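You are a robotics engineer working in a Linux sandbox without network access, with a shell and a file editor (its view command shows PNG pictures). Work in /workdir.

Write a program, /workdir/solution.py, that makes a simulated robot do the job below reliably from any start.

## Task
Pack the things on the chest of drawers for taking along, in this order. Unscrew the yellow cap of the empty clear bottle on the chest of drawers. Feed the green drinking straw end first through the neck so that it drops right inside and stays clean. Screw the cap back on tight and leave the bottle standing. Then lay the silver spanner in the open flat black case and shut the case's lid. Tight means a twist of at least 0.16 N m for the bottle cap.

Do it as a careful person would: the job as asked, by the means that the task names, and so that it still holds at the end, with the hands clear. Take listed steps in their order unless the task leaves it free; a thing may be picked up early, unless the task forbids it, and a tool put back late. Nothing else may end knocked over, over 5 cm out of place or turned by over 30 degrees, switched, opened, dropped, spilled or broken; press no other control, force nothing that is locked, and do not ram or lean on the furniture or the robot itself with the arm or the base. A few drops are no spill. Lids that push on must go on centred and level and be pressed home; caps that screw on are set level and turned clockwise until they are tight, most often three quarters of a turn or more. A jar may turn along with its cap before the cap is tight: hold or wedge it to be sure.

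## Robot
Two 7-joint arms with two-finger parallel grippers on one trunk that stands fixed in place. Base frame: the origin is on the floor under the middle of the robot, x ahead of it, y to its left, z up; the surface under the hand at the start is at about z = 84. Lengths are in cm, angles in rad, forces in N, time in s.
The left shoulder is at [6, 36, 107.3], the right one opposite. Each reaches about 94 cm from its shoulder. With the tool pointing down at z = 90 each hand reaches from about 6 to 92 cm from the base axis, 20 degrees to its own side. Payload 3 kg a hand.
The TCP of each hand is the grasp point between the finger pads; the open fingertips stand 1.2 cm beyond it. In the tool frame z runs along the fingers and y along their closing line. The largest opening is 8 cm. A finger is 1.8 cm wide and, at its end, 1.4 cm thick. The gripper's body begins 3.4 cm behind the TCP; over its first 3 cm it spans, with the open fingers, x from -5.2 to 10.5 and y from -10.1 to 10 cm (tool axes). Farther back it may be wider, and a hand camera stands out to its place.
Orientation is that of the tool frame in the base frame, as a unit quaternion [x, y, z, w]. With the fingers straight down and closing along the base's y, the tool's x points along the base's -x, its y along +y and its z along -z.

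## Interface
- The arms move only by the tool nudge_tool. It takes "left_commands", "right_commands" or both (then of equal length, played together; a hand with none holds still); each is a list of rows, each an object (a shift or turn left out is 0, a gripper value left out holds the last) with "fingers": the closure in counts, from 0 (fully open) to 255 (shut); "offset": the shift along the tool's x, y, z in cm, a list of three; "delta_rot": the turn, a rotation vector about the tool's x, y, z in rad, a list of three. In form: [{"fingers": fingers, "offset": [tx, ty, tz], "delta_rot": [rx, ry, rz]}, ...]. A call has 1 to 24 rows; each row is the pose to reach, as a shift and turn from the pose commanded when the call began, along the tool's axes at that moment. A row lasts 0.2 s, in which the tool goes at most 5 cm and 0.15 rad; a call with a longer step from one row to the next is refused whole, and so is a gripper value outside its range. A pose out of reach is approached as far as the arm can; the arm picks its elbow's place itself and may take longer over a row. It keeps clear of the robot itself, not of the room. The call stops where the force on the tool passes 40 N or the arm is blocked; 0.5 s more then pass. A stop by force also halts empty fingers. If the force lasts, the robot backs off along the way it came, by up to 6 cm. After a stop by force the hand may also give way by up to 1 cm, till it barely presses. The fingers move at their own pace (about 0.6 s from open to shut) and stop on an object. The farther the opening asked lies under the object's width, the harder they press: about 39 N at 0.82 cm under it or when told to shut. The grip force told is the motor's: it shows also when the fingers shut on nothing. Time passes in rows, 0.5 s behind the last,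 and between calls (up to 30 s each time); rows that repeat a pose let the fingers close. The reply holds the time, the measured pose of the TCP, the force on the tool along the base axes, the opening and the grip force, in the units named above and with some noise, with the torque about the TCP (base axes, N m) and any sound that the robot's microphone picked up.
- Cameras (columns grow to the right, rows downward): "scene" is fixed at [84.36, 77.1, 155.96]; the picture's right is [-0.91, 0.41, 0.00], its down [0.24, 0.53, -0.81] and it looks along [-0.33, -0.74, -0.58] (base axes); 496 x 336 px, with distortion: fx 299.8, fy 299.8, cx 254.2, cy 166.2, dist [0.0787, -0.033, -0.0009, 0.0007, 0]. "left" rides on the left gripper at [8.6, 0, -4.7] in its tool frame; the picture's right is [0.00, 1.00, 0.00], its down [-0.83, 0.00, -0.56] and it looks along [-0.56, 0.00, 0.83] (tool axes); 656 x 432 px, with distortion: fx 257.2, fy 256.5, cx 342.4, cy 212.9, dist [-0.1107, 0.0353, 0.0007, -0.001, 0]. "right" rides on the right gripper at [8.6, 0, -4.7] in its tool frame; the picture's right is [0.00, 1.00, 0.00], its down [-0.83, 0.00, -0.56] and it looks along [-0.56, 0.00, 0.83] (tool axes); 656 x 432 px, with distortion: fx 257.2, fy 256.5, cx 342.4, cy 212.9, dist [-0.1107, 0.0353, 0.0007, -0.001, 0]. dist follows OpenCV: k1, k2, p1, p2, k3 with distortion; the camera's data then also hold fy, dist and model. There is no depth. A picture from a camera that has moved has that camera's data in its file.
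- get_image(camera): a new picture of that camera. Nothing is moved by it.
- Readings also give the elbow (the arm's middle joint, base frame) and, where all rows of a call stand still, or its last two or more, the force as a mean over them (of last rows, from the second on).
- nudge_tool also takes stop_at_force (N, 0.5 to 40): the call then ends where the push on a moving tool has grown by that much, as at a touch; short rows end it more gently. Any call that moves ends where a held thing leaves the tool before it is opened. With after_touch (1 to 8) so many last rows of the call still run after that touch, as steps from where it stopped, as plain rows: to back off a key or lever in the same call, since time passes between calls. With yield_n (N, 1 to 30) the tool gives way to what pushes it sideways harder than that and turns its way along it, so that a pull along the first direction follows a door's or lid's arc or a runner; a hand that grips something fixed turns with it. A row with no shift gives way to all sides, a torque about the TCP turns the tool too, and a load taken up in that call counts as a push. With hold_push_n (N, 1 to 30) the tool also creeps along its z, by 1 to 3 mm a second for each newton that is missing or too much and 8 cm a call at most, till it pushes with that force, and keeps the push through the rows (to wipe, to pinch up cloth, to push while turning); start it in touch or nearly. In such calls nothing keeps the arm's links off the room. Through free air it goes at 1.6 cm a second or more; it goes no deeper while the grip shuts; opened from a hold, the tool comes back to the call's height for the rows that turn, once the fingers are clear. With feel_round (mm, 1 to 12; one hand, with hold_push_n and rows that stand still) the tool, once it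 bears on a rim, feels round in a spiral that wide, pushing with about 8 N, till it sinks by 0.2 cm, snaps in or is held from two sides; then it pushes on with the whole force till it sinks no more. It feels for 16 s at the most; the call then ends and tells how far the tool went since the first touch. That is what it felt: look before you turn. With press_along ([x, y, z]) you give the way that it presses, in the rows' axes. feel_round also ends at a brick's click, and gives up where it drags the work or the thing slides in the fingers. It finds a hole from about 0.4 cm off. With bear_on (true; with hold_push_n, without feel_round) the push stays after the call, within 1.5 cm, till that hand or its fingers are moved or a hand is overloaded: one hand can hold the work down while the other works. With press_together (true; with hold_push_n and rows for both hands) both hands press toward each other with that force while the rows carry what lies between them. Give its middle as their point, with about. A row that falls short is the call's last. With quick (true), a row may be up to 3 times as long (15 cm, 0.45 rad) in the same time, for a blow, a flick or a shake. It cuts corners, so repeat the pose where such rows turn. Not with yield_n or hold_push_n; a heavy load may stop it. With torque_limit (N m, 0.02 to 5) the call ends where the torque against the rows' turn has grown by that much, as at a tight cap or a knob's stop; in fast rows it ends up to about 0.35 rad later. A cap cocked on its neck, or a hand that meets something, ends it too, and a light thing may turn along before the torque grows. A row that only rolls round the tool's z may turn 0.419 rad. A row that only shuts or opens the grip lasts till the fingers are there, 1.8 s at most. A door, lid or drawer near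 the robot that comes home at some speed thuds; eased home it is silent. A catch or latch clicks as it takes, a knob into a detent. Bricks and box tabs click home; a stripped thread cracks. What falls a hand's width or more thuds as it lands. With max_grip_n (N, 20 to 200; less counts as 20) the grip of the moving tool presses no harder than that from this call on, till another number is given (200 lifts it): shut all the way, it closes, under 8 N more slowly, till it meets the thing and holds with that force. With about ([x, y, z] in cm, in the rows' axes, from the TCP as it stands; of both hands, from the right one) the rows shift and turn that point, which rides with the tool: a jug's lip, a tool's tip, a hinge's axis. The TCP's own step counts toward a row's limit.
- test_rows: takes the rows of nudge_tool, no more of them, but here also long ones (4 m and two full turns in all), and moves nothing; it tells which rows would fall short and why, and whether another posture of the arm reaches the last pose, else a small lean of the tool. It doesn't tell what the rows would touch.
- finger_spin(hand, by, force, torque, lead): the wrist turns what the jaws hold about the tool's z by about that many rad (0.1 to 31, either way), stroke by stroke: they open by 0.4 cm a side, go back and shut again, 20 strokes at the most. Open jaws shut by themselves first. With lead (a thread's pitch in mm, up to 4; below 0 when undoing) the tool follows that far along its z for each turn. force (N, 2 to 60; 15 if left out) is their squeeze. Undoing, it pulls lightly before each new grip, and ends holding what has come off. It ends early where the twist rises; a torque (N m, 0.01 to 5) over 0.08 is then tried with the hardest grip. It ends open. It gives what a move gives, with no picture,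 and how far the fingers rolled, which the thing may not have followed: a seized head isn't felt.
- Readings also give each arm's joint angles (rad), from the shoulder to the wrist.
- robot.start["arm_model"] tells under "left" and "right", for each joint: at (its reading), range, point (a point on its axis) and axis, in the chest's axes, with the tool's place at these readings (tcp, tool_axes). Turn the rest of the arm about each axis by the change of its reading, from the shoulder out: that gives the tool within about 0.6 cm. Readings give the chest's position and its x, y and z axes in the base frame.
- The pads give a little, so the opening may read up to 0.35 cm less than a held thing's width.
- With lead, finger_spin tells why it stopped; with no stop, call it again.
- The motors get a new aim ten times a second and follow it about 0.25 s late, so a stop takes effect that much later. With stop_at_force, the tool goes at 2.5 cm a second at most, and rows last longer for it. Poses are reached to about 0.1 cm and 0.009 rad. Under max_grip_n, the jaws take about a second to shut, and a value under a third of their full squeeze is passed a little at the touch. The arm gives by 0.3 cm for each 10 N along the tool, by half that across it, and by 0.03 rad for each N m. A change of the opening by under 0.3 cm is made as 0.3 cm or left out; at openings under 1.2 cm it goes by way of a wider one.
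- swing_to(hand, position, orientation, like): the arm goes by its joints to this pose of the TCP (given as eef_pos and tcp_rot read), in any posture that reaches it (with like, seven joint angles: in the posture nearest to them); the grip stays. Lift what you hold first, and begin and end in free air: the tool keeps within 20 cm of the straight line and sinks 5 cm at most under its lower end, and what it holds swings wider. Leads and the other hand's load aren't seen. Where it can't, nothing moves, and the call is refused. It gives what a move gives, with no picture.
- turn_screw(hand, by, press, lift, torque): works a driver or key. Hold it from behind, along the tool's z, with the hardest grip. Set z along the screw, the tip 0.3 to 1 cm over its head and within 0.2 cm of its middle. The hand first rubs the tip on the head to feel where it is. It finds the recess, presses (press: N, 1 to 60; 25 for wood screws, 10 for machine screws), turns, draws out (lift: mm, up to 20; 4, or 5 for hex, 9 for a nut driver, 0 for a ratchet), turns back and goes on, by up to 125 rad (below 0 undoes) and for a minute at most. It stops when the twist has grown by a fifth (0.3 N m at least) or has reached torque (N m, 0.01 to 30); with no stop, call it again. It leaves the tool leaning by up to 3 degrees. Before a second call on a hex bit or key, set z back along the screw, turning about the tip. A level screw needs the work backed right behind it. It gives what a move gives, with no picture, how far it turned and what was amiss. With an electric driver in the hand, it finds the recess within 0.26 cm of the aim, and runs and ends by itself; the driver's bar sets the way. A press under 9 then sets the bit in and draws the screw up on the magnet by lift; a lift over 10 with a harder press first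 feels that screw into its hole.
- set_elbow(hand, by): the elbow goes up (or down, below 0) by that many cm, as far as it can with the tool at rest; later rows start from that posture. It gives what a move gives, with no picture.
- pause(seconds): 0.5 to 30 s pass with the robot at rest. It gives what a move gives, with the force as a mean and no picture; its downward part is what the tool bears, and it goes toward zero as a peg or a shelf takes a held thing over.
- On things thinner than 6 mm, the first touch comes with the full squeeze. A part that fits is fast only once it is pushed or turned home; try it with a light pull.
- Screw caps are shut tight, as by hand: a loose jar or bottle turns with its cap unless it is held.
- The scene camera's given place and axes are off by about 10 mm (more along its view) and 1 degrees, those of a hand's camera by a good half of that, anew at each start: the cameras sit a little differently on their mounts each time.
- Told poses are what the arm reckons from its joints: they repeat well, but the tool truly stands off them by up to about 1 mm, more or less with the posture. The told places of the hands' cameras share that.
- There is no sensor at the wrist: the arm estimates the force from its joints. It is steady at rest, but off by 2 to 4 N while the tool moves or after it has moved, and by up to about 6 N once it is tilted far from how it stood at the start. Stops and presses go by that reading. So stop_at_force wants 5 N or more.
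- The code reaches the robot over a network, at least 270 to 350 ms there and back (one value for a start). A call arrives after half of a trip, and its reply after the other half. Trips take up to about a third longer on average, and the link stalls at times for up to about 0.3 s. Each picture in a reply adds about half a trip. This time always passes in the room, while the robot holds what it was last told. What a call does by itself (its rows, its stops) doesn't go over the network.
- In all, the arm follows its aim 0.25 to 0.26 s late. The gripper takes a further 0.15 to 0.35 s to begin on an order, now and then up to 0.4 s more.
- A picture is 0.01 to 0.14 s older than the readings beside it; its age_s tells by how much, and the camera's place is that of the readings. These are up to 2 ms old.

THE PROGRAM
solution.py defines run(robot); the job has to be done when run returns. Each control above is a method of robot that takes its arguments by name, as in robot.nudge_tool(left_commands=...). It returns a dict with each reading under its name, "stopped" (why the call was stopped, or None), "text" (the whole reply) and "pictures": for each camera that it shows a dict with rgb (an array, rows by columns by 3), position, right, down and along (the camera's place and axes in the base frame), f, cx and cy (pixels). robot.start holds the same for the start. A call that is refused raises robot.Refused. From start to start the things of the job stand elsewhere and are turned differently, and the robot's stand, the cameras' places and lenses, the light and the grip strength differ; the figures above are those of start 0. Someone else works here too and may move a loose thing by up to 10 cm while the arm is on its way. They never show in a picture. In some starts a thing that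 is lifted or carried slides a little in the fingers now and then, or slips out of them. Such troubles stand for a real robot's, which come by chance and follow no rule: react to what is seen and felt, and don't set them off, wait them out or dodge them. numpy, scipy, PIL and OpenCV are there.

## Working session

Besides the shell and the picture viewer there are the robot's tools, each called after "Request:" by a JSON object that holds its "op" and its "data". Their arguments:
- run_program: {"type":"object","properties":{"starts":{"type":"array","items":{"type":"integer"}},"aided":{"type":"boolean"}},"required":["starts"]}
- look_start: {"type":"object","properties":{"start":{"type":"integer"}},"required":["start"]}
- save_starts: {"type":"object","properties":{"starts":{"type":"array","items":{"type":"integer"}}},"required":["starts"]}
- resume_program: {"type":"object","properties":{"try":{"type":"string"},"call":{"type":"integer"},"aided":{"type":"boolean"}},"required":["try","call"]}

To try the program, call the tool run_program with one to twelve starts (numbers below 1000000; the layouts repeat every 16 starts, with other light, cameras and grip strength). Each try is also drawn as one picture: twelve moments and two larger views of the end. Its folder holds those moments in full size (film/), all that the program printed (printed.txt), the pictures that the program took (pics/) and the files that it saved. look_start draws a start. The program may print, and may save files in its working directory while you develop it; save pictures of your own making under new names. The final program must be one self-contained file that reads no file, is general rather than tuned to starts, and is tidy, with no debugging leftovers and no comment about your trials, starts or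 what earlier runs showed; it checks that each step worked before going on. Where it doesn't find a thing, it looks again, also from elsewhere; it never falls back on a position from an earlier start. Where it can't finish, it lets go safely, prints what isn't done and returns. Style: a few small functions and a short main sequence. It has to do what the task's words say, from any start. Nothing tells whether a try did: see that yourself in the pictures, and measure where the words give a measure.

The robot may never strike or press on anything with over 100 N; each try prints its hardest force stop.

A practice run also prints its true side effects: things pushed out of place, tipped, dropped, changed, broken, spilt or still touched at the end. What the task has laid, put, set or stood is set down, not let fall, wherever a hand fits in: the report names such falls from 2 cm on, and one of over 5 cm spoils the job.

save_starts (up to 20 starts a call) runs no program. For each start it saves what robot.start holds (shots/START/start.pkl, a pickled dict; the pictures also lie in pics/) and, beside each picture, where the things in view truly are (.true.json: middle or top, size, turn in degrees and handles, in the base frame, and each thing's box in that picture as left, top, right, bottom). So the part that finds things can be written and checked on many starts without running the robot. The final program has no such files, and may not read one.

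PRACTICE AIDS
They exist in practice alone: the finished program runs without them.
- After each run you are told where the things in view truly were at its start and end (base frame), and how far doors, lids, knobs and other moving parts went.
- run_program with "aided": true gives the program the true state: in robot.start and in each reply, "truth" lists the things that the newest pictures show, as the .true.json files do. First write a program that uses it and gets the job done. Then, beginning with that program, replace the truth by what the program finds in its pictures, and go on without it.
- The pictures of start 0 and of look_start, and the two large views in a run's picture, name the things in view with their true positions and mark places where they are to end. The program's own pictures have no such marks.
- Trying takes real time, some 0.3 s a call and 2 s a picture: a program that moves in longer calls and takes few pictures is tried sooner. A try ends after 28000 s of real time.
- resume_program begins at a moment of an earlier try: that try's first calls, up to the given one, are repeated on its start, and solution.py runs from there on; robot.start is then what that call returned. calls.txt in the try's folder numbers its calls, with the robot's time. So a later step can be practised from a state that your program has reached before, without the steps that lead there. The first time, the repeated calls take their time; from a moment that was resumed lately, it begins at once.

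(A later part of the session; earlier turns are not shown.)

```bash
cd /workdir && cat dev/build.sh && ls dev runs | head -120 && wc -l src/*.py && cat src/f_job.py
```

```text
#!/bin/bash
# build.sh [extra files...] : solution.py = src parts + extras
cd /workdir; cat src/*.py "$@" > solution.py; python -c "import ast;ast.parse(open('solution.py').read())"; wc -l solution.py
dev:
build.sh
c1.py
c2.py
cal.py
common.py
dbg.py
e1.py
e2.py
e3.py
e4.py
e5.py
e6.py
ed.py
err.py
f1.py
fake.py
inject.py
kin.py
lay.png
lay.py
lib0.py
logs.py
m0.png
m1.png
m2.png
m3.png
mkset.py
mont.py
ov.py
ovb.py
plan.py
s.png
s1.png
sheet.py
t1.py
t14.py
t_blk.py
t_bot.py
t_carry.py
t_case.py
t_chest.py
t_conf.py
t_cue.py
t_dbg.py
t_det.py
t_det2.py
t_det3.py
t_fa.py
t_gap.py
t_gr.py
t_green.py
t_hit.py
t_hold.py
t_hook.py
t_hook2.py
t_hw.py
t_lean.py
t_lid.py
t_link.py
t_plan.py
t_room.py
t_sight.py
t_srch.py
t_steel.py
t_survey.py
t_ways.py
tab.py
tr.sh
ts.py
x0.py
x1.py
x2.py
x3.py
x4.py
x5.py
x6.py
x7.py
x8.py
x_survey.py
xlay.py
z.py

runs:
002_start0
003_start0
004_start0
005_start0
006_start0
007_start0
008_start0
009_start0
010_start0
011_start0
012_start0
014_start1
014_start10
014_start13
014_start7
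015_start0
015_start11
015_start12
015_start14
015_start15
015_start2
015_start3
015_start4
015_start5
015_start6
015_start8
015_start9
016_start0
016_start7
016_start8
017_start1
017_start2
017_start3
017_start4
017_start5
017_start6
  245 src/a_geo.py
  211 src/b_arm.py
  249 src/c_see.py
  164 src/d_cell.py
  161 src/e_ways.py
  476 src/f_job.py
 1506 total


# ---------------------------------------------------------------- moving things about

def free_room(cell, spots, *skip):
    """How far spots on the top are from its edge and from the things on it."""
    column = spots[..., None, :] * [1, 1, 0] + np.outer(TOP + np.array([1, 11, 21]), UP)
    things = cell.things('chest', *skip) + lid_solids(cell.places['case'], 0.)
    return np.minimum(gap(column, 0, things), 20 - cell.overhang(spots, 20))


def put_down(cell, arm):
    """Lay what a hand holds on a free part of the top."""
    name, spots = arm.holds, cell.anywhere(4, HEADINGS[::3])
    along = np.insert(placed(grid(np.linspace(-.5, .5, 7) * RODS[name][0], [0]), spots), 2, 0, axis=-1)
    room = np.minimum(free_room(cell, along).min(1), 8)
    spots, costs = spots[room > 3], (.1 * norm(at(arm.pos, 0) - spots * [1, 1, 0]) - room)[room > 3]
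    paths = np.array([raised(stand(spot) @ arm.grasp, 12, 1.5) for spot in spots])
    choice = arm.plan(paths, costs, cell.solids(arm), 3.3)
    check(choice, f'there is no room to put the {name} down')
    arm.travel(choice.postures[0])
    arm.opening, arm.retreat = arm.width + 2, [paths[choice.index, 0]]
    arm.move(paths[choice.index, 1])
    arm.touch(1.7)
    cell.places[name] = spots[choice.index]
    arm.let_go()


def free_track(cell, spot):
    """The shifts that take the bottle round the tall things, and if it can be the flat ones, to a spot; or None."""
    start = at(cell.places['bottle'], 0)
    bends = np.vstack([(start + spot) / 2, cell.anywhere(3)])
    points = np.concatenate([np.linspace(start, bends, 12), np.linspace(bends, spot, 12)])
    room = free_room(cell, points, 'bottle', 'straw', 'spanner')
    costs = norm(bends - start) + norm(spot - bends) + 2 * np.maximum(6 - free_room(cell, points, 'bottle'), 0).sum(0)
    costs[room.min(0) < min(4.5, room[0, 0] - .3, room[-1, 0] - .3)] = np.inf
    return [0 * start, bends[costs.argmin()] - start, spot - start] if np.isfinite(costs.min()) else None


def carry_bottle(cell, spot):
    """Stand the bottle at a spot; False if no hand has a way there."""
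    track = free_track(cell, spot)
    arm = track and free_arm(cell, carry_ways(track))
    if not arm:
        return False
    grasp, *path, _ = approach(cell, arm, carry_ways(track))
    start, back = cell.places['bottle'], (arm.retreat[-1] - grasp)[:3, 3]
    arm.move(grasp)
    check(2.2 < arm.grip(255, 25) < 3.6, 'the hand has missed the bottle')
    arm.holds = 'bottle'
    cell.homes.setdefault('bottle', start)
    try:
        arm.move(*path, step=1.5)
    finally:
        cell.places['bottle'] = at(start + arm.pos - grasp[:3, 3], 0)
        arm.retreat = [shifted(arm.pose, back)]
        if arm.gripping:
            arm.touch(2.1)
    arm.let_go()
    cell.look_again(arm, 'bottle')
    return True


def workable(cell, spot):
    """Whether both hands could do the rest of their work with the bottle standing here."""
    needs = [(cell.right, cap_ways()), (cell.left, hold_ways())]
    if not cell.fed:
        needs += [(cell.left, feed_ways()), (cell.left, straw_ways())][:1 if cell.left.holds == 'straw' else 2]
    with cell.supposing('bottle', spot):
        return gap(at(spot, CAP + 8)[None], 13.5, cell.things('bottle')) > 0 and all(
            (choice := choose(cell, arm, options, alone=True)) and choice.room > 1 for arm, options in needs)


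def make_workable(cell):
    """Stand the bottle elsewhere if the hands cannot work on it where it is."""
    bottle = cell.places['bottle']
    if cell.work_spot is not None and norm(bottle - cell.work_spot) < 1.5:
        return
    if not (workable(cell, bottle) or workable(cell, bottle)):
        if cell.left.holds == 'straw':
            put_down(cell, cell.left)
        elif cell.left.holds:
            cell.left.let_go()
        spots = cell.anywhere(2)
        room = free_room(cell, spots, 'bottle')
        stretch = np.maximum(norm(spots - at(cell.right.shoulder, 0)) - 68, 0)
        costs = stretch - 1.5 * np.minimum(room, 10) + .15 * norm(spots - bottle) + RNG.uniform(0, 2, len(spots))
        for spot in [spots[i] for i in np.argsort(costs) if room[i] > 5.5][:40]:
            if workable(cell, spot) and carry_bottle(cell, spot):
                break
    cell.work_spot = cell.places['bottle']


def put_bottle_back(cell):
    home = cell.homes.get('bottle')
    if home is not None and norm(cell.places['bottle'] - home) > 3.5:
        spots = home + np.insert(np.vstack([(0, 0), ring(1.5, 8), ring(3, 8)]), 2, 0, axis=1)
        spots = spots[np.argsort(.2 * norm(spots - home) - np.minimum(free_room(cell, spots, 'bottle'), 4.5))]
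        check(any(carry_bottle(cell, spot) for spot in spots[:5]), 'the bottle cannot be put back')


# ---------------------------------------------------------------- the cap

def hold_bottle(cell):
    """Hold the bottle from the side with the left hand; gives the hand's heading."""
    left = cell.left
    if left.holds == 'bottle':
        return bearing(left.pose[:3, 2])
    make_workable(cell)
    if not cell.right.holds or not choose(cell, left, hold_ways()):
        cell.right.park()
    left.move(*approach(cell, left, hold_ways()))
    check(4.8 < left.grip(255, 30) < 6.6, 'the left hand has missed the bottle')
    left.holds, across = 'bottle', left.pose[:3, 1]
    cell.places['bottle'] = at(cell.places['bottle'] + across * (at(left.pos - cell.places['bottle'], 0) @ across), 0)
    return bearing(left.pose[:3, 2])


def spin(cell, by, force, **options):
    """Turn the cap until the wrist stops by itself; gives the reason and the angle."""
    rolled = 0
    for more in (0, 15, 30):
        reply = cell.call('finger_spin', hand='right', by=by, force=force + more, lead=3 * int(np.sign(by)), **options)
        rolled += abs(reply['fingers rolled'])
        if reply['stopped']:
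            break
    return str(reply['stopped']), rolled


def take_cap(right):
    right.take('cap', np.array([[0, 0, .6, 1.7]]), loose_cap_ways().paths[0, -1])
    right.lift(4.5)


def twist_off(cell):
    cell.lost.add('cap')
    stopped, _ = spin(cell, -12, 30)
    check('come off' in stopped and 2.6 < cell.right.width < 3.4, f'the cap has not come off ({stopped})')
    cell.capped = False
    cell.lost.remove('cap')
    take_cap(cell.right)


def look_at_bottle(cell):
    return [cell.right.look(at(cell.places['bottle'], CAP - 8), side, .6) for side in (-.8, 0, .8)]


def find_cap(cell):
    """A cap that has left the hand is either on the neck or on the top."""
    views, top = look_at_bottle(cell), at(cell.places['bottle'], CAP + .3)[None]
    cell.capped = np.median([view.sample(view.cue('yellow'), top) for view in views]) > .5
    cell.places.pop('cap', None)
    if cell.capped:
        cell.lost.remove('cap')
    else:
        cell.search(cell.right, 'cap', views)


def pick_cap(cell):
    cell.left.park()
    cell.right.move(*approach(cell, cell.right, loose_cap_ways()))
    check(2.6 < cell.right.grip(255, 25) < 3.4, 'the hand has missed the cap')
    del cell.places['cap']
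    take_cap(cell.right)


def unscrew_cap(cell):
    if cell.capped:
        above, = approach(cell, cell.right, cap_ways(hold_bottle(cell)))
        cell.right.move(shifted(above, (CAP_GRIP - above[2, 3]) * UP))
        twist_off(cell)


def screw_cap_on(cell):
    right = cell.right
    if cell.tight:
        return
    if cell.capped:
        unscrew_cap(cell)
    elif not right.holds:
        pick_cap(cell)
    right.move(*approach(cell, right, cap_ways(hold_bottle(cell))))
    check(right.touch(2.5), 'the cap has not met the neck')
    if right.pos[2] > CAP_GRIP + .9:
        cell.call('nudge_tool', right_commands=[{}] * 2, hold_push_n=6, feel_round=5)
    stopped, rolled = spin(cell, 12, 25, torque=.3)
    right.holds, right.load, cell.capped = None, NOTHING, True
    cell.tight = 'torque' in stopped and rolled > 3 and right.pos[2] < CAP_GRIP + .4
    if not cell.tight:
        twist_off(cell)
        raise Trouble(f'the cap has not run home ({stopped})')
    right.let_go()
    cell.left.let_go()
    cell.look_again(right, 'bottle', [right.picture(), cell.left.picture()])


# ---------------------------------------------------------------- the straw

def take_rod(cell, arm, name, length, radius):
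    """Note that the hand holds a long thing, with balls along it from its near end to its far end, and lift it."""
    grasp = np.linalg.inv(stand(cell.places[name])) @ arm.pose
    ends = sorted([np.linalg.solve(grasp, [x, 0, TOP + .35, 1])[:3] for x in (length / 2, -length / 2)], key=norm)
    arm.take(name, np.insert(np.linspace(*ends, 12), 3, radius, axis=1), grasp)
    arm.lift(8, step=1.5)


def pick_straw(cell):
    """The straw bears no more than a slight pinch, and the jaws stop that exactly only if they have just been shut."""
    left = cell.left
    left.grip(255)
    left.move(*approach(cell, left, straw_ways()), step=.6)
    left.grip(closure_for(.6))
    check(left.gripping, 'the fingers have missed the straw')
    take_rod(cell, left, 'straw', STRAW_LENGTH, .5)


def sight_straw(arm, own, side):
    """Correct how the straw sits in a hand, by that hand's own view and one from the side; gives its tip and direction."""
    tool, (near, far) = arm.pose, arm.load[[0, -1], :3]
    shaft, end = np.arange(-16, 0, .7), np.arange(-6, 5, .1)

    def line(trials):
        tips = far + trials * [0, 1, 1]
        return tips, unit(tips - near - trials[:, :1] * UP)

    def ridge(view, trials, distances):
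        tips, directions = (part[:, None] @ tool[:3, :3].T for part in line(trials))
        points = tool[:3, 3] + tips + distances[:, None] * directions
        across = unit(np.cross(directions, points - view.eye))
        a, b, *flanks = (view.sample(view.cue('greenness'), points + aside * across) for aside in (.2, -.2, .7, -.7))
        return np.tanh(8 * np.maximum((a + b) / 2 - np.maximum(*flanks), 0))

    def score(trials):
        return .3 * ridge(own, trials, shaft[:15]).mean(1) + ridge(side, trials, shaft).mean(1) - trials ** 2 @ [.03, .03, .001]

    best = climb(score, grid((-.4, 0, .4), (-.4, 0, .4), np.arange(-9, 9, .2)), .15, rounds=8)[0][None]
    check(min(ridge(view, best, shaft).mean() for view in (own, side)) > .15, 'the straw is not to be seen in the hand')
    (tip,), (direction,) = line(best)
    tip = tip + end[np.cumsum(ridge(side, best, end) - .25).argmax()] * direction
    arm.load[:, :3] = np.linspace(tip - STRAW_LENGTH * direction, tip, len(arm.load))
    return tip, direction


def watch_neck(cell):
    """Set the right camera beside the neck, across the left hand's way; gives the headings that it can guide."""
    left, neck = cell.left, at(cell.places['bottle'], NECK + 3)
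    plans = [choose(cell, left, options, alone=True) for options in (feed_ways(), straw_ways())]
    check(plans[0], 'the left hand cannot bring the straw over the bottle')
    avoid = [part for plan in plans if plan for q in plan.postures for part in left.solids(q)]
    sides = HEADINGS[plans[0].index] - bearing(cell.right.shoulder - neck) + np.array([1, -1]) * np.pi / 2
    view = cell.right.look(neck, sides, .5, 0, 30, [*avoid, solid(neck + 10 * UP, (0, 0, 18), 8)])
    return HEADINGS[np.abs(np.cos(HEADINGS - bearing(neck - view.eye))) < .6]


def straw_is_in(cell, views):
    """Whether a straw shows within the bottle's body, and none over its neck."""
    axis = at(cell.places['bottle'], 0)
    inside = axis + grid(*[np.linspace(-2.6, 2.6, 21)] * 2, TOP + np.array([4, 7, 10, 13, 16])).reshape(-1, 5, 3)
    over = axis + grid(*[np.linspace(-1, 1, 9)] * 2, [NECK + 2.5])
    return (max(np.median(view.sample(view.cue('greenish'), inside).max(0)) for view in views) > .5
            and min(view.sample(view.cue('green'), over).max() for view in views) < .5)


def find_straw(cell, views=()):
    """A straw that has left the hand is either in the bottle or on the top."""
    if not (views and straw_is_in(cell, views)):
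        views = look_at_bottle(cell)
        cell.search(cell.right, 'bottle', views)
    cell.fed = straw_is_in(cell, views)
    if cell.fed:
        del cell.places['straw']
        cell.lost.remove('straw')
    else:
        cell.search(cell.right, 'straw', views)


def feed_straw(cell):
    left, right = cell.arms
    if cell.fed:
        return
    make_workable(cell)
    headings = watch_neck(cell)
    if left.holds == 'bottle':
        left.let_go()
        cell.look_again(left, 'bottle', [left.picture(), right.picture()])
    if not left.holds:
        pick_straw(cell)
    tip, direction = left.load[-1, :3], unit(left.load[-1, :3] - left.load[0, :3])
    choice = choose(cell, left, feed_ways(tip, direction, headings))
    check(choice, 'the left hand cannot bring the straw over the bottle')
    left.travel(choice.postures[0])
    for height in (NECK + 1.2, NECK - 2.5):
        views = [left.picture(), right.picture()]
        tip, direction = sight_straw(left, *views)
        cell.look_again(right, 'bottle', views[1:])
        left.move(stand(cell.places['bottle']) @ feed_pose(tip, direction, headings[choice.index], height), step=1)
        left.retreat = [shifted(left.pose, (NECK + 4.5 - height) * UP)]
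    left.lift(STRAW_DROP + 2 * abs(direction[2]) - left.pos[2], step=1)
    left.opening, left.retreat = 3.3, [shifted(left.pose, 3 * UP), shifted(left.pose, 5 * UP - 8 * left.pose[:3, 2])]
    cell.lost.add('straw')
    left.let_go()
    find_straw(cell, [left.picture(), right.picture()])
    check(cell.fed, 'the straw is not in the bottle')


# ---------------------------------------------------------------- the spanner and the case

def pick_spanner(cell):
    case = np.linalg.inv(stand(cell.places['spanner'])) @ stand(cell.places['case'])
    for lean in (0, -.3, .3, -.6, .6):
        options = spanner_ways(lean, case)
        if arm := free_arm(cell, options):
            break
    path = approach(cell, arm, options)
    arm.move(path[0], step=.6)
    check(.6 < arm.grip(255) < 1.6, 'the hand has missed the spanner')
    take_rod(cell, arm, 'spanner', SPANNER_LENGTH - 1.5, 1.1)
    return arm


def spanner_is_in(cell):
    ends = placed(grid((-6.5, 6.5), [0]), cell.places['spanner']) - cell.places['case'][:2]
    return (np.abs(ends @ yawed(cell.places['case'][2])[:2, :2]) < CASE).all()


def lay_spanner(cell):
    arm = next((arm for arm in cell.arms if arm.holds == 'spanner'), None)
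    if arm or not spanner_is_in(cell):
        arm = arm or pick_spanner(cell)
        middle, axis = arm.load[:, :3].mean(0), unit(arm.load[-1, :3] - arm.load[0, :3])
        arm.move(*approach(cell, arm, lay_ways(-np.arctan(axis[2] / axis[0]), middle[0])))
        check(arm.touch(2.6) and arm.gripping, 'the spanner has not met the floor of the case')
        cell.places['spanner'] = at(arm.pos + arm.pose[:3, :3] @ middle, bearing(arm.pose[:3, :3] @ axis))
        arm.lift(.45)
        arm.let_go()
        cell.look_again(arm, 'spanner')
        check(spanner_is_in(cell), 'the spanner is not in the case')
    del cell.places['spanner']


def moved_back(case, distance):
    return case + distance * yawed(case[2])[:, 1]


def slide_case(cell, distance):
    """Draw the open case forward from inside (distance below 0), or push the shut case back from outside."""
    options = slide_ways(-2.5, distance - 5.2) if distance < 0 else slide_ways(-10.5, distance - 7.3)
    arm = free_arm(cell, options)
    *path, up = approach(cell, arm, options)
    arm.move(*path, step=1)
    cell.places['case'] = moved_back(cell.places['case'], distance)
    arm.retreat = [up, shifted(up, 7 * UP)]
    arm.withdraw()
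    cell.look_again(arm, 'case')


def room_needed(cell):
    """How far the case has to come forward for fingers to get behind its lid."""
    options, case = lid_ways(cell.lid), cell.places['case']
    bottle = at(cell.places['bottle'], TOP + 2)[None]
    for distance in (0, 3, 4.5, 6, 7.5, 9):
        place = moved_back(case, -distance)
        with cell.supposing('case', place):
            choices = [choose(cell, arm, options, alone=True) for arm in cell.arms]
        if distance and gap(bottle, 3.5, tray_solids(place)) < 0:
            break
        if any(choice and choice.room > min(distance, 1.2) for choice in choices):
            return distance
    raise Trouble('the fingers cannot get behind the lid')


def look_at_lid(cell, arm):
    """Find out how far the lid is open, and where the case is now."""
    views = [arm.look(at(cell.places['case'], RIM), side, .8) for side in (-.8, 0, .8)]
    step = KINDS['case'].step
    places = cell.places['case'] + step * RNG.normal(size=(300, 3)) * 2
    fits = {lid: refine(partial(case_score, views, lid), places, step) for lid in (LID_DOWN, .7, 1.4, LID_OPEN)}
    cell.lid = max(fits, key=lambda lid: fits[lid][1])
    cell.places['case'] = fits[cell.lid][0]
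    cell.lost.discard('lid')


def lower_lid(cell):
    if cell.lid == LID_DOWN:
        return
    cell.homes.setdefault('case', cell.places['case'])
    if distance := room_needed(cell):
        slide_case(cell, -distance)
    options = lid_ways(cell.lid)
    arm = free_arm(cell, options)
    path = approach(cell, arm, options)
    arm.move(*path[:3], step=1)
    cell.sounds = ''
    cell.lost.add('lid')
    try:
        arm.move(*path[3:], step=1)
    finally:
        arm.retreat = [shifted(arm.pose, 7 * unit(UP - arm.pose[:3, 2]))]
    cell.lid = LID_DOWN
    arm.withdraw()
    look_at_lid(cell, arm)
    check(cell.lid == LID_DOWN, 'the lid is still open')


def latch_lid(cell):
    arm = free_arm(cell, press_ways())
    approach(cell, arm, press_ways())
    arm.lift(-2.5)
    for force in (8, 16, 25, 33):
        check(arm.touch(2.5, force), 'the lid is not under the fingers')
        if 'click' in cell.sounds:
            break
        arm.lift(.7)
    check('click' in cell.sounds, 'the lid has not clicked shut')
    arm.withdraw()


def put_case_back(cell):
    case = cell.places['case']
    distance = (cell.homes['case'] - case) @ yawed(case[2])[:, 1]
    if distance > 3:
        slide_case(cell, distance - .7)


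# ---------------------------------------------------------------- the job

def clear_hands(cell):
    """Draw the hands back after a trouble, and note what has slipped out of them."""
    for arm in (cell.right, cell.left):
        if arm.holds and not arm.gripping:
            cell.lost.add(arm.holds)
        if arm.holds in RODS and arm.gripping:
            arm.withdraw()
        elif arm.holds or arm.retreat:
            arm.let_go()


def recover(cell):
    clear_hands(cell)
    cell.work_spot = None
    finders = {'straw': find_straw, 'cap': find_cap, 'lid': partial(look_at_lid, arm=cell.right)}
    for name in sorted(cell.lost):
        if name in finders:
            finders[name](cell)
        else:
            cell.search(cell.right, name)


def give_up(cell):
    for arm in cell.arms:
        if arm.holds:
            put_down(cell, arm)


def attempt(cell, step, between=recover):
    """Do a step, beginning it anew after each trouble; tells whether it was done."""
    for again in range(8):
        try:
            if again:
                between(cell)
            step(cell)
            return True
        except Exception as trouble:
            print(f'{step.__name__}: {trouble}')
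    return False


def run(robot):
    cell = Cell(robot)
    steps = [survey, unscrew_cap, feed_straw, screw_cap_on, put_bottle_back, lay_spanner, lower_lid, latch_lid, put_case_back]
    while steps and attempt(cell, steps[0]):
        del steps[0]
    if steps:
        attempt(cell, clear_hands, clear_hands)
        attempt(cell, give_up, clear_hands)
    print('Not done: ' + ', '.join(step.__name__ for step in steps) if steps else 'Done.')
```

```bash
cd /workdir && cat src/d_cell.py src/e_ways.py
```

```text
# ---------------------------------------------------------------- the work place

# How a thing is searched for: the least score that counts, the spacing and headings of the first tries, the later steps.
Kind = namedtuple('Kind', 'sure spacing headings step')
KINDS = {'bottle': Kind(.32, .8, [0], (.3, .3, 0)), 'cap': Kind(.4, .8, [0], (.3, .3, 0)),
         'case': Kind(.6, 3, range(0, 360, 15), (.8, .8, .08)),
         'straw': Kind(.45, 1.2, range(0, 180, 9), (.45, .45, .04)),
         'spanner': Kind(.56, 1.2, range(0, 180, 9), (.45, .45, .06))}
RODS = {'straw': (STRAW_LENGTH, .7), 'spanner': (SPANNER_LENGTH - 2, 1), 'cap': (0, 2)}
SURVEY = [(0, .75, 0, 38), (.8, .95, 0, 38), (0, 1.4, .8, 42), (0, 1.15, 0, 33), (0, 1.4, -.8, 42), (-.8, .95, 0, 38)]


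class Cell:
    """The robot, its latest readings, and the places where the things were last seen."""

    def __init__(self, robot):
        self.robot, self.read = robot, dict(robot.start)
        self.arms = self.left, self.right = Arm(self, 'left'), Arm(self, 'right')
        self.mounts = {'left': self.left.mount, 'right': self.right.mount, 'scene': np.zeros(6)}
        self.places, self.homes, self.lost, self.doubtful = {}, {}, set(), []
        self.capped, self.fed, self.tight, self.lid = True, False, False, LID_OPEN
        self.sounds, self.work_spot = '', None

    def call(self, control, **arguments):
        reply = getattr(self.robot, control)(**arguments)
        self.read.update(reply)
        self.sounds += str(reply.get('heard', ''))
        return reply

    def view(self, camera, reply):
        balls = [np.concatenate(parts) for parts in zip(*(arm.balls(arm.q) for arm in self.arms))]
        view = View(reply['pictures'][camera], self.mounts[camera], balls)
        if 'chest' in self.places:
            view.learn_wood(self.places['chest'])
        return view

    def picture(self, camera):
        return self.view(camera, self.call('get_image', camera=camera))

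    def shape(self, name, place, skip=()):
        if name == 'case':
            return tray_solids(place) * ('tray' not in skip) + lid_solids(place, self.lid) * ('lid' not in skip)
        if name == 'unseen':
            return [solid(at(place, TOP), (*CHEST, 23), 0, yawed(place[2]))]
        if name in RODS:
            return rod_solids(place, *RODS[name])
        return {'chest': chest_solids, 'fan': fan_solids, 'bottle': bottle_solids}[name](place)

    def things(self, *skip):
        skip += tuple(arm.holds for arm in self.arms if arm.holds != 'bottle')
        return sum((self.shape(name, place, skip) for name, place in self.places.items() if name not in skip), self.doubtful)

    @contextmanager
    def supposing(self, name, place):
        real, self.places[name] = self.places[name], place
        try:
            yield
        finally:
            self.places[name] = real

    def solids(self, arm, *skip):
        other = self.other(arm)
        return self.things(*skip) + TRUNK + other.solids(other.q) * (other.side not in skip)

    def other(self, arm):
        return self.right if arm is self.left else self.left

    def overhang(self, points, margin=4.):
        """How far points lie outside the chest's top, less a margin."""
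        chest = self.places['chest']
        local = (points[..., :2] - chest[:2]) @ yawed(chest[2])[:2, :2]
        return norm(np.maximum(np.abs(local) - CHEST + margin, 0))

    def anywhere(self, spacing, headings=(0,)):
        """Places all over the chest's top."""
        local = grid(np.arange(1 - CHEST[0], CHEST[0], spacing), np.arange(1 - CHEST[1], CHEST[1], spacing), headings)
        return np.c_[placed(local, self.places['chest']), local[:, 2]]

    def scorer(self, name, views, places):
        if name in ('straw', 'spanner'):
            return flat_score(STRAW_MODEL if name == 'straw' else SPANNER_MODEL, .15, views, places)
        return {'case': partial(case_score, views, self.lid), 'bottle': partial(bottle_score, views, self.capped),
                'cap': partial(cap_score, views)}[name]

    def search(self, arm, name, views=()):
        """Find a thing anywhere on the top, looking from one side after another until it is seen for sure."""
        views, kind = list(views), KINDS[name]
        places = self.anywhere(kind.spacing, np.radians(kind.headings))
        target = self.places.get(name, self.places['chest'])
        for wish in [*SURVEY[::-1], None]:
            if len(views) > 2:
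                place, score = refine(self.scorer(name, views, places), places, kind.step)
                if score > kind.sure:
                    if name in self.places and (name != 'case' or self.lid == LID_DOWN):
                        place[2] -= np.pi * round((place[2] - self.places[name][2]) / np.pi)
                    self.places[name], self.doubtful = place, []
                    self.lost.discard(name)
                    return
                target = self.places['chest']
            check(wish, f'the {name} is not to be seen')
            views.append(arm.look(at(target, TOP + 13 * (name == 'bottle')), *wish))

    def confirm(self, name, views):
        """Correct a thing's place by the views; False if they do not show it there, or show it better nearby."""
        last, kind = self.places[name], KINDS[name]
        places = self.anywhere(kind.spacing, np.radians(kind.headings))
        places = np.vstack([last, places[norm(places[:, :2] - last[:2]) < 13]])
        score = self.scorer(name, views, places)
        pull = {'bottle': .3, 'case': .06}.get(name, .02) * np.array([1, 1, 50])
        place, _ = climb(lambda trial: score(False, trial) - (trial - last) ** 2 @ pull,
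                         last + kind.step * RNG.normal(size=(200, 3)), np.divide(kind.step, 2), keep=2, rounds=9)
        here, (rival, there) = score(False, place[None])[0], refine(score, places, kind.step)
        if here < .6 * kind.sure or (there > max(here + .05, kind.sure) and norm(rival[:2] - place[:2]) > 1.5):
            self.doubtful = self.shape(name, rival) * bool(there > kind.sure)
            return False
        self.places[name] = place
        return True

    def look_again(self, arm, name, views=None):
        """Make sure that a thing is still in its place, from other sides too if there is any doubt."""
        last, tool, retreat = self.places[name], arm.pose, arm.retreat
        if self.confirm(name, views or [arm.picture()]):
            return
        self.lost.add(name)
        arm.withdraw()
        posture = arm.q
        self.search(arm, name)
        change = self.places[name] - last
        check(norm(change[:2]) < 1.5 and np.cos(change[2]) > .99, f'the {name} has moved')
        arm.travel(posture)
        arm.retreat = retreat
        arm.move(tool)


def find_furniture(cell, views):
    places = grid(range(10, 101, 4), range(-70, 71, 4), np.radians(range(-96, 97, 6)))
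    chest, score = refine(flat_score(CHEST_MODEL, .5, views, places), places, (1.5, 1.5, .035))
    check(score > 2, 'the chest of drawers is not in view')
    for view in views:
        view.learn_wood(chest)
    cell.places.update(chest=chest, unseen=chest)
    places = cell.anywhere(2)
    cell.places['fan'] = at(refine(flat_score(FAN_MODEL, .5, views, places), places, (1.5, 1.5, 0))[0], chest[2])


def survey(cell):
    """Look over the chest with each hand, set its camera right, and find the things."""
    first = {camera: cell.picture(camera) for camera in cell.mounts}
    find_furniture(cell, list(first.values()))
    views = []
    for arm in (cell.right, cell.left):
        cell.other(arm).park()
        away = at(cell.places['chest'] - arm.shoulder, 0)
        target = at(arm.shoulder, TOP) + min(norm(away) - 8, 80) * unit(away)
        own = [first[arm.side]] + [arm.look(target, *wish) for wish in SURVEY]
        arm.mount[:], doubt = calibrate(own)
        check(doubt < .5, f'the {arm.side} camera could not be set right')
        views += own
    find_furniture(cell, views)
    for name in ('bottle', 'case', 'straw', 'spanner'):
        cell.search(cell.left, name, views)
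    del cell.places['unseen']


# ---------------------------------------------------------------- ways to get at the things

# Paths of the tool in the frame of a thing, with a cost each. The hand looks at the thing from the first poses.
Ways = namedtuple('Ways', 'thing paths costs width skip spare')
HEADINGS = np.radians(range(0, 360, 15))
CAP_GRIP, STRAW_DROP = TOP + 22.5, TOP + 23.7


def ways(thing, options, width=8., skip=(), spare=lambda place: []):
    """skip names the things that the hand may touch, and spare gives further room that it has to leave free."""
    paths, costs = zip(*options)
    return Ways(thing, np.array(paths), np.array(costs, float), width, skip, spare)


def raised(tool, *heights):
    return [shifted(tool, height * UP) for height in heights]


def cap_ways(holder=0.):
    """Straight down on the bottle, with the camera best across the heading of the hand that holds it."""
    return ways('bottle', [(raised(pose(CAP_GRIP * UP, leaning(heading, 0.)), 6.5, 4, 1.5), 3 * np.cos(heading - holder) ** 2)
                           for heading in HEADINGS])


def loose_cap_ways():
    tools = [pose((LOOSE_CAP + CAP_GRIP - CAP) * UP, leaning(heading, 0.)) for heading in HEADINGS]
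    return ways('cap', [(raised(tool, 12, 4, 0), 0) for tool in tools], 5.5, ('cap',))


def hold_ways():
    options = []
    for heading, lean in grid(HEADINGS, np.radians([78, 72])):
        tool = pose((TOP + 14) * UP - .4 * flat(heading), leaning(heading, lean))
        options.append(([shifted(tool, up * UP - back * flat(heading)) for back, up in ((11, 3), (6, .5), (0, 0))], 3 * np.cos(lean)))
    return ways('bottle', options, skip=('bottle',), spare=headroom)


def carry_ways(track):
    """Take the bottle by its top, carry it just over the chest along the track, and draw back.

    The hand always leans, since the cap may cling to pads that stand square to it.
    """
    options = []
    for heading, lean, roll in grid(HEADINGS, np.radians([16, 28, 42, 60, 78]), (0, np.pi)):
        tool = pose((CAP + .1 + .4 * np.cos(lean)) * UP, leaning(heading, lean) @ turned(UP, roll))
        back = UP / 3 - tool[:3, 2]
        carry = [shifted(tool, point + 1.3 * UP) for point in track]
        options.append(([shifted(tool, 8 * back), shifted(tool, 3.5 * back), tool, *carry, shifted(carry[-1], 5 * back)], 2 * lean + roll / 3))
    return ways('bottle', options, skip=('bottle',))


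def pick_pose(along, heading, lean):
    """The fingertips just over the top, astride a thing that lies along x."""
    rot = leaning(heading, lean)
    return pose((along, 0, TOP + .14 + .9 * abs(np.sin(lean))) - FINGERTIP * rot[:, 2], rot)


def straw_ways():
    options = []
    for end, inward, turn, lean in grid((0, np.pi), (2.5, 5, 8), (0, np.pi), (0, -.25, .25, -.5, .5)):
        tool = pick_pose((inward - STRAW_LENGTH / 2) * np.cos(end), end + turn, lean)
        options.append((raised(tool, 12, 4, 0), .4 * inward + turn / 3 + 4 * abs(lean)))
    return ways('straw', options, 2.5, ('straw',))


def feed_pose(tip, direction, heading, height):
    """The tool pose that hangs a straw, given in the tool's frame, straight over the neck with its tip at this height."""
    rot = frame(-UP, flat(heading)) @ frame(direction, UP).T
    return pose(height * UP - rot @ tip, rot)


def feed_ways(tip=(-19, 0, 1), direction=(-1, 0, 0), headings=HEADINGS):
    tools = [feed_pose(np.array(tip), np.array(direction), heading, NECK) for heading in headings]
    return ways('bottle', [(raised(tool, 4.5, -8, STRAW_DROP + 2 * abs(direction[2]) - tool[2, 3]), 0) for tool in tools], .6)


def lay_ways(lean, along):
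    """Into the case, tipped away from its lid; along is where the fingers are on the spanner."""
    options = []
    for heading, tip, x, y, turn in grid((0, np.pi), np.radians([15, 20, 25]), (-1, 0, 1), (-.6, -1.2, -1.8), (-.25, 0, .25)):
        tool = pose((x, y, TOP + 1.8), turned((1, 0, 0), tip) @ yawed(turn)) @ shifted(pick_pose(along * np.cos(heading), heading, lean), -TOP * UP)
        options.append(([shifted(tool, (0, -2, 13)), shifted(tool, (0, 0, 4)), tool], 3 * tip + .4 * abs(x) + 2 * abs(turn)))
    return ways('case', options, 1.8, ('spanner',))


def spanner_ways(lean, case):
    """Down on the spanner, so that the hand can go straight on into the case, whose pose is given in the spanner's frame."""
    options, lay = [], lay_ways(lean, 0)
    for along, heading in grid((0, -1.5, 1.5, -3.2, 3.2), (0, np.pi)):
        pick = raised(pick_pose(along, heading, lean), 12, 4, 0)
        for i in RNG.choice(len(lay.paths), 24, replace=False):
            turn = Rot.from_matrix((np.linalg.inv(pick[0]) @ case @ lay.paths[i, 0])[:3, :3]).magnitude()
            options.append(([*pick, *case @ lay.paths[i]], 1.5 * abs(along) + turn + lay.costs[i]))
    return ways('spanner', options, 3.3, ('spanner',))


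def lid_ways(angle):
    """Come behind the lid with shut fingertips and follow the arc of its edge; a push lower down drags the case."""
    lids = [lid_frame(np.zeros(3), a) for a in np.linspace(angle, np.radians(15), 7)]
    options = []
    for (out, behind), along, (heading, lean), roll in itertools.product(
            ((10, 2), (11.5, 3), (12.4, 2.6)), (-7.5, -4, 0, 4, 7.5), [(0., 0.), *grid(HEADINGS[::3], (.3, .6, 1))], HEADINGS[::6]):
        rot = leaning(heading, lean) @ turned(UP, roll)
        tips = [(along, out, -LID_DEPTH - behind)] + [(along, 12.1 - .5 * lean, -LID_DEPTH - 1)] * 2 + [(along, 11.3, -LID_DEPTH - 1)] * 4
        path = [pose(hinge + axes @ tip - .3 * rot[:, 2], rot) for (hinge, axes), tip in zip(lids, tips)]
        entry = [shifted(path[0], back * unit(UP / 2 - rot[:, 2])) for back in (9, 5.5, 3, 1.5)]
        options.append((entry + path, .4 * abs(along) + 1.5 * lean + rot[1, 2]))
    found, lid = ways('case', options, 0., ('lid', 'spanner')), lid_solids(np.zeros(3), angle)
    clear = gap(*carried(np.vstack([HAND, finger_balls(0)]), found.paths[:, :5]), lid).min(1) > .7
    return found._replace(paths=found.paths[clear], costs=found.costs[clear])


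def slide_ways(start, end):
    """Put spread fingertips down on both sides of the case's middle line, and push its front wall along that line."""
    options = []
    for heading, lean, aside in grid((-np.pi / 2, np.pi / 2), (0, -.25, .25, -.5, .5), (0, -1.5, 1.5)):
        down, pushed = (shifted(pick_pose(aside, heading, lean), (0, y, 1.7)) for y in (start, end))
        options.append((raised(down, 12, 5, 0) + raised(pushed, 0, 5), 6 * abs(lean) + abs(aside)))
    return ways('case', options, 6., ('tray', 'spanner') + ('lid',) * bool(end > start))


def press_ways():
    options = []
    for heading, lean in grid(HEADINGS, (0, .3, .6)):
        tool = shifted(pick_pose(0, heading, lean), (0, -4.3, RIM + LID_DEPTH - TOP))
        options.append((raised(tool, 12, 4), 6 * lean))
    return ways('case', options, 0.)


def choose(cell, arm, options, alone=False):
    """Plan one of the ways; alone leaves the other arm out of account."""
    place = cell.places[options.thing]
    solids = cell.solids(arm, *options.skip, *('left', 'right') * alone) + options.spare(place)
    return arm.plan(stand(place) @ options.paths, options.costs, solids, options.width)


def free_arm(cell, *needs):
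    """An empty hand that can follow one of each of these ways, with the other arm parked; or None."""
    for arm in (cell.right, cell.left):
        if not arm.holds and all(choose(cell, arm, options, alone=True) for options in needs):
            cell.other(arm).park()
            return arm
    return None


def approach(cell, arm, options):
    """Go toward a thing, looking at it twice more on the way; gives the rest of the path."""
    choice = arm and (choose(cell, arm, options) or choose(cell, arm, options))
    check(choice, f'no hand can get at the {options.thing}')
    path = options.paths[choice.index]
    arm.travel(choice.postures[0])
    arm.opening, arm.retreat = options.width, []
    for tool in path[:2]:
        arm.retreat = [arm.pose]
        arm.move(stand(cell.places[options.thing]) @ tool, fingers=None if arm.holds else closure_for(options.width))
        cell.look_again(arm, options.thing)
    path = stand(cell.places[options.thing]) @ path
    arm.retreat = [path[1], path[0]]
    return path[2:]
```

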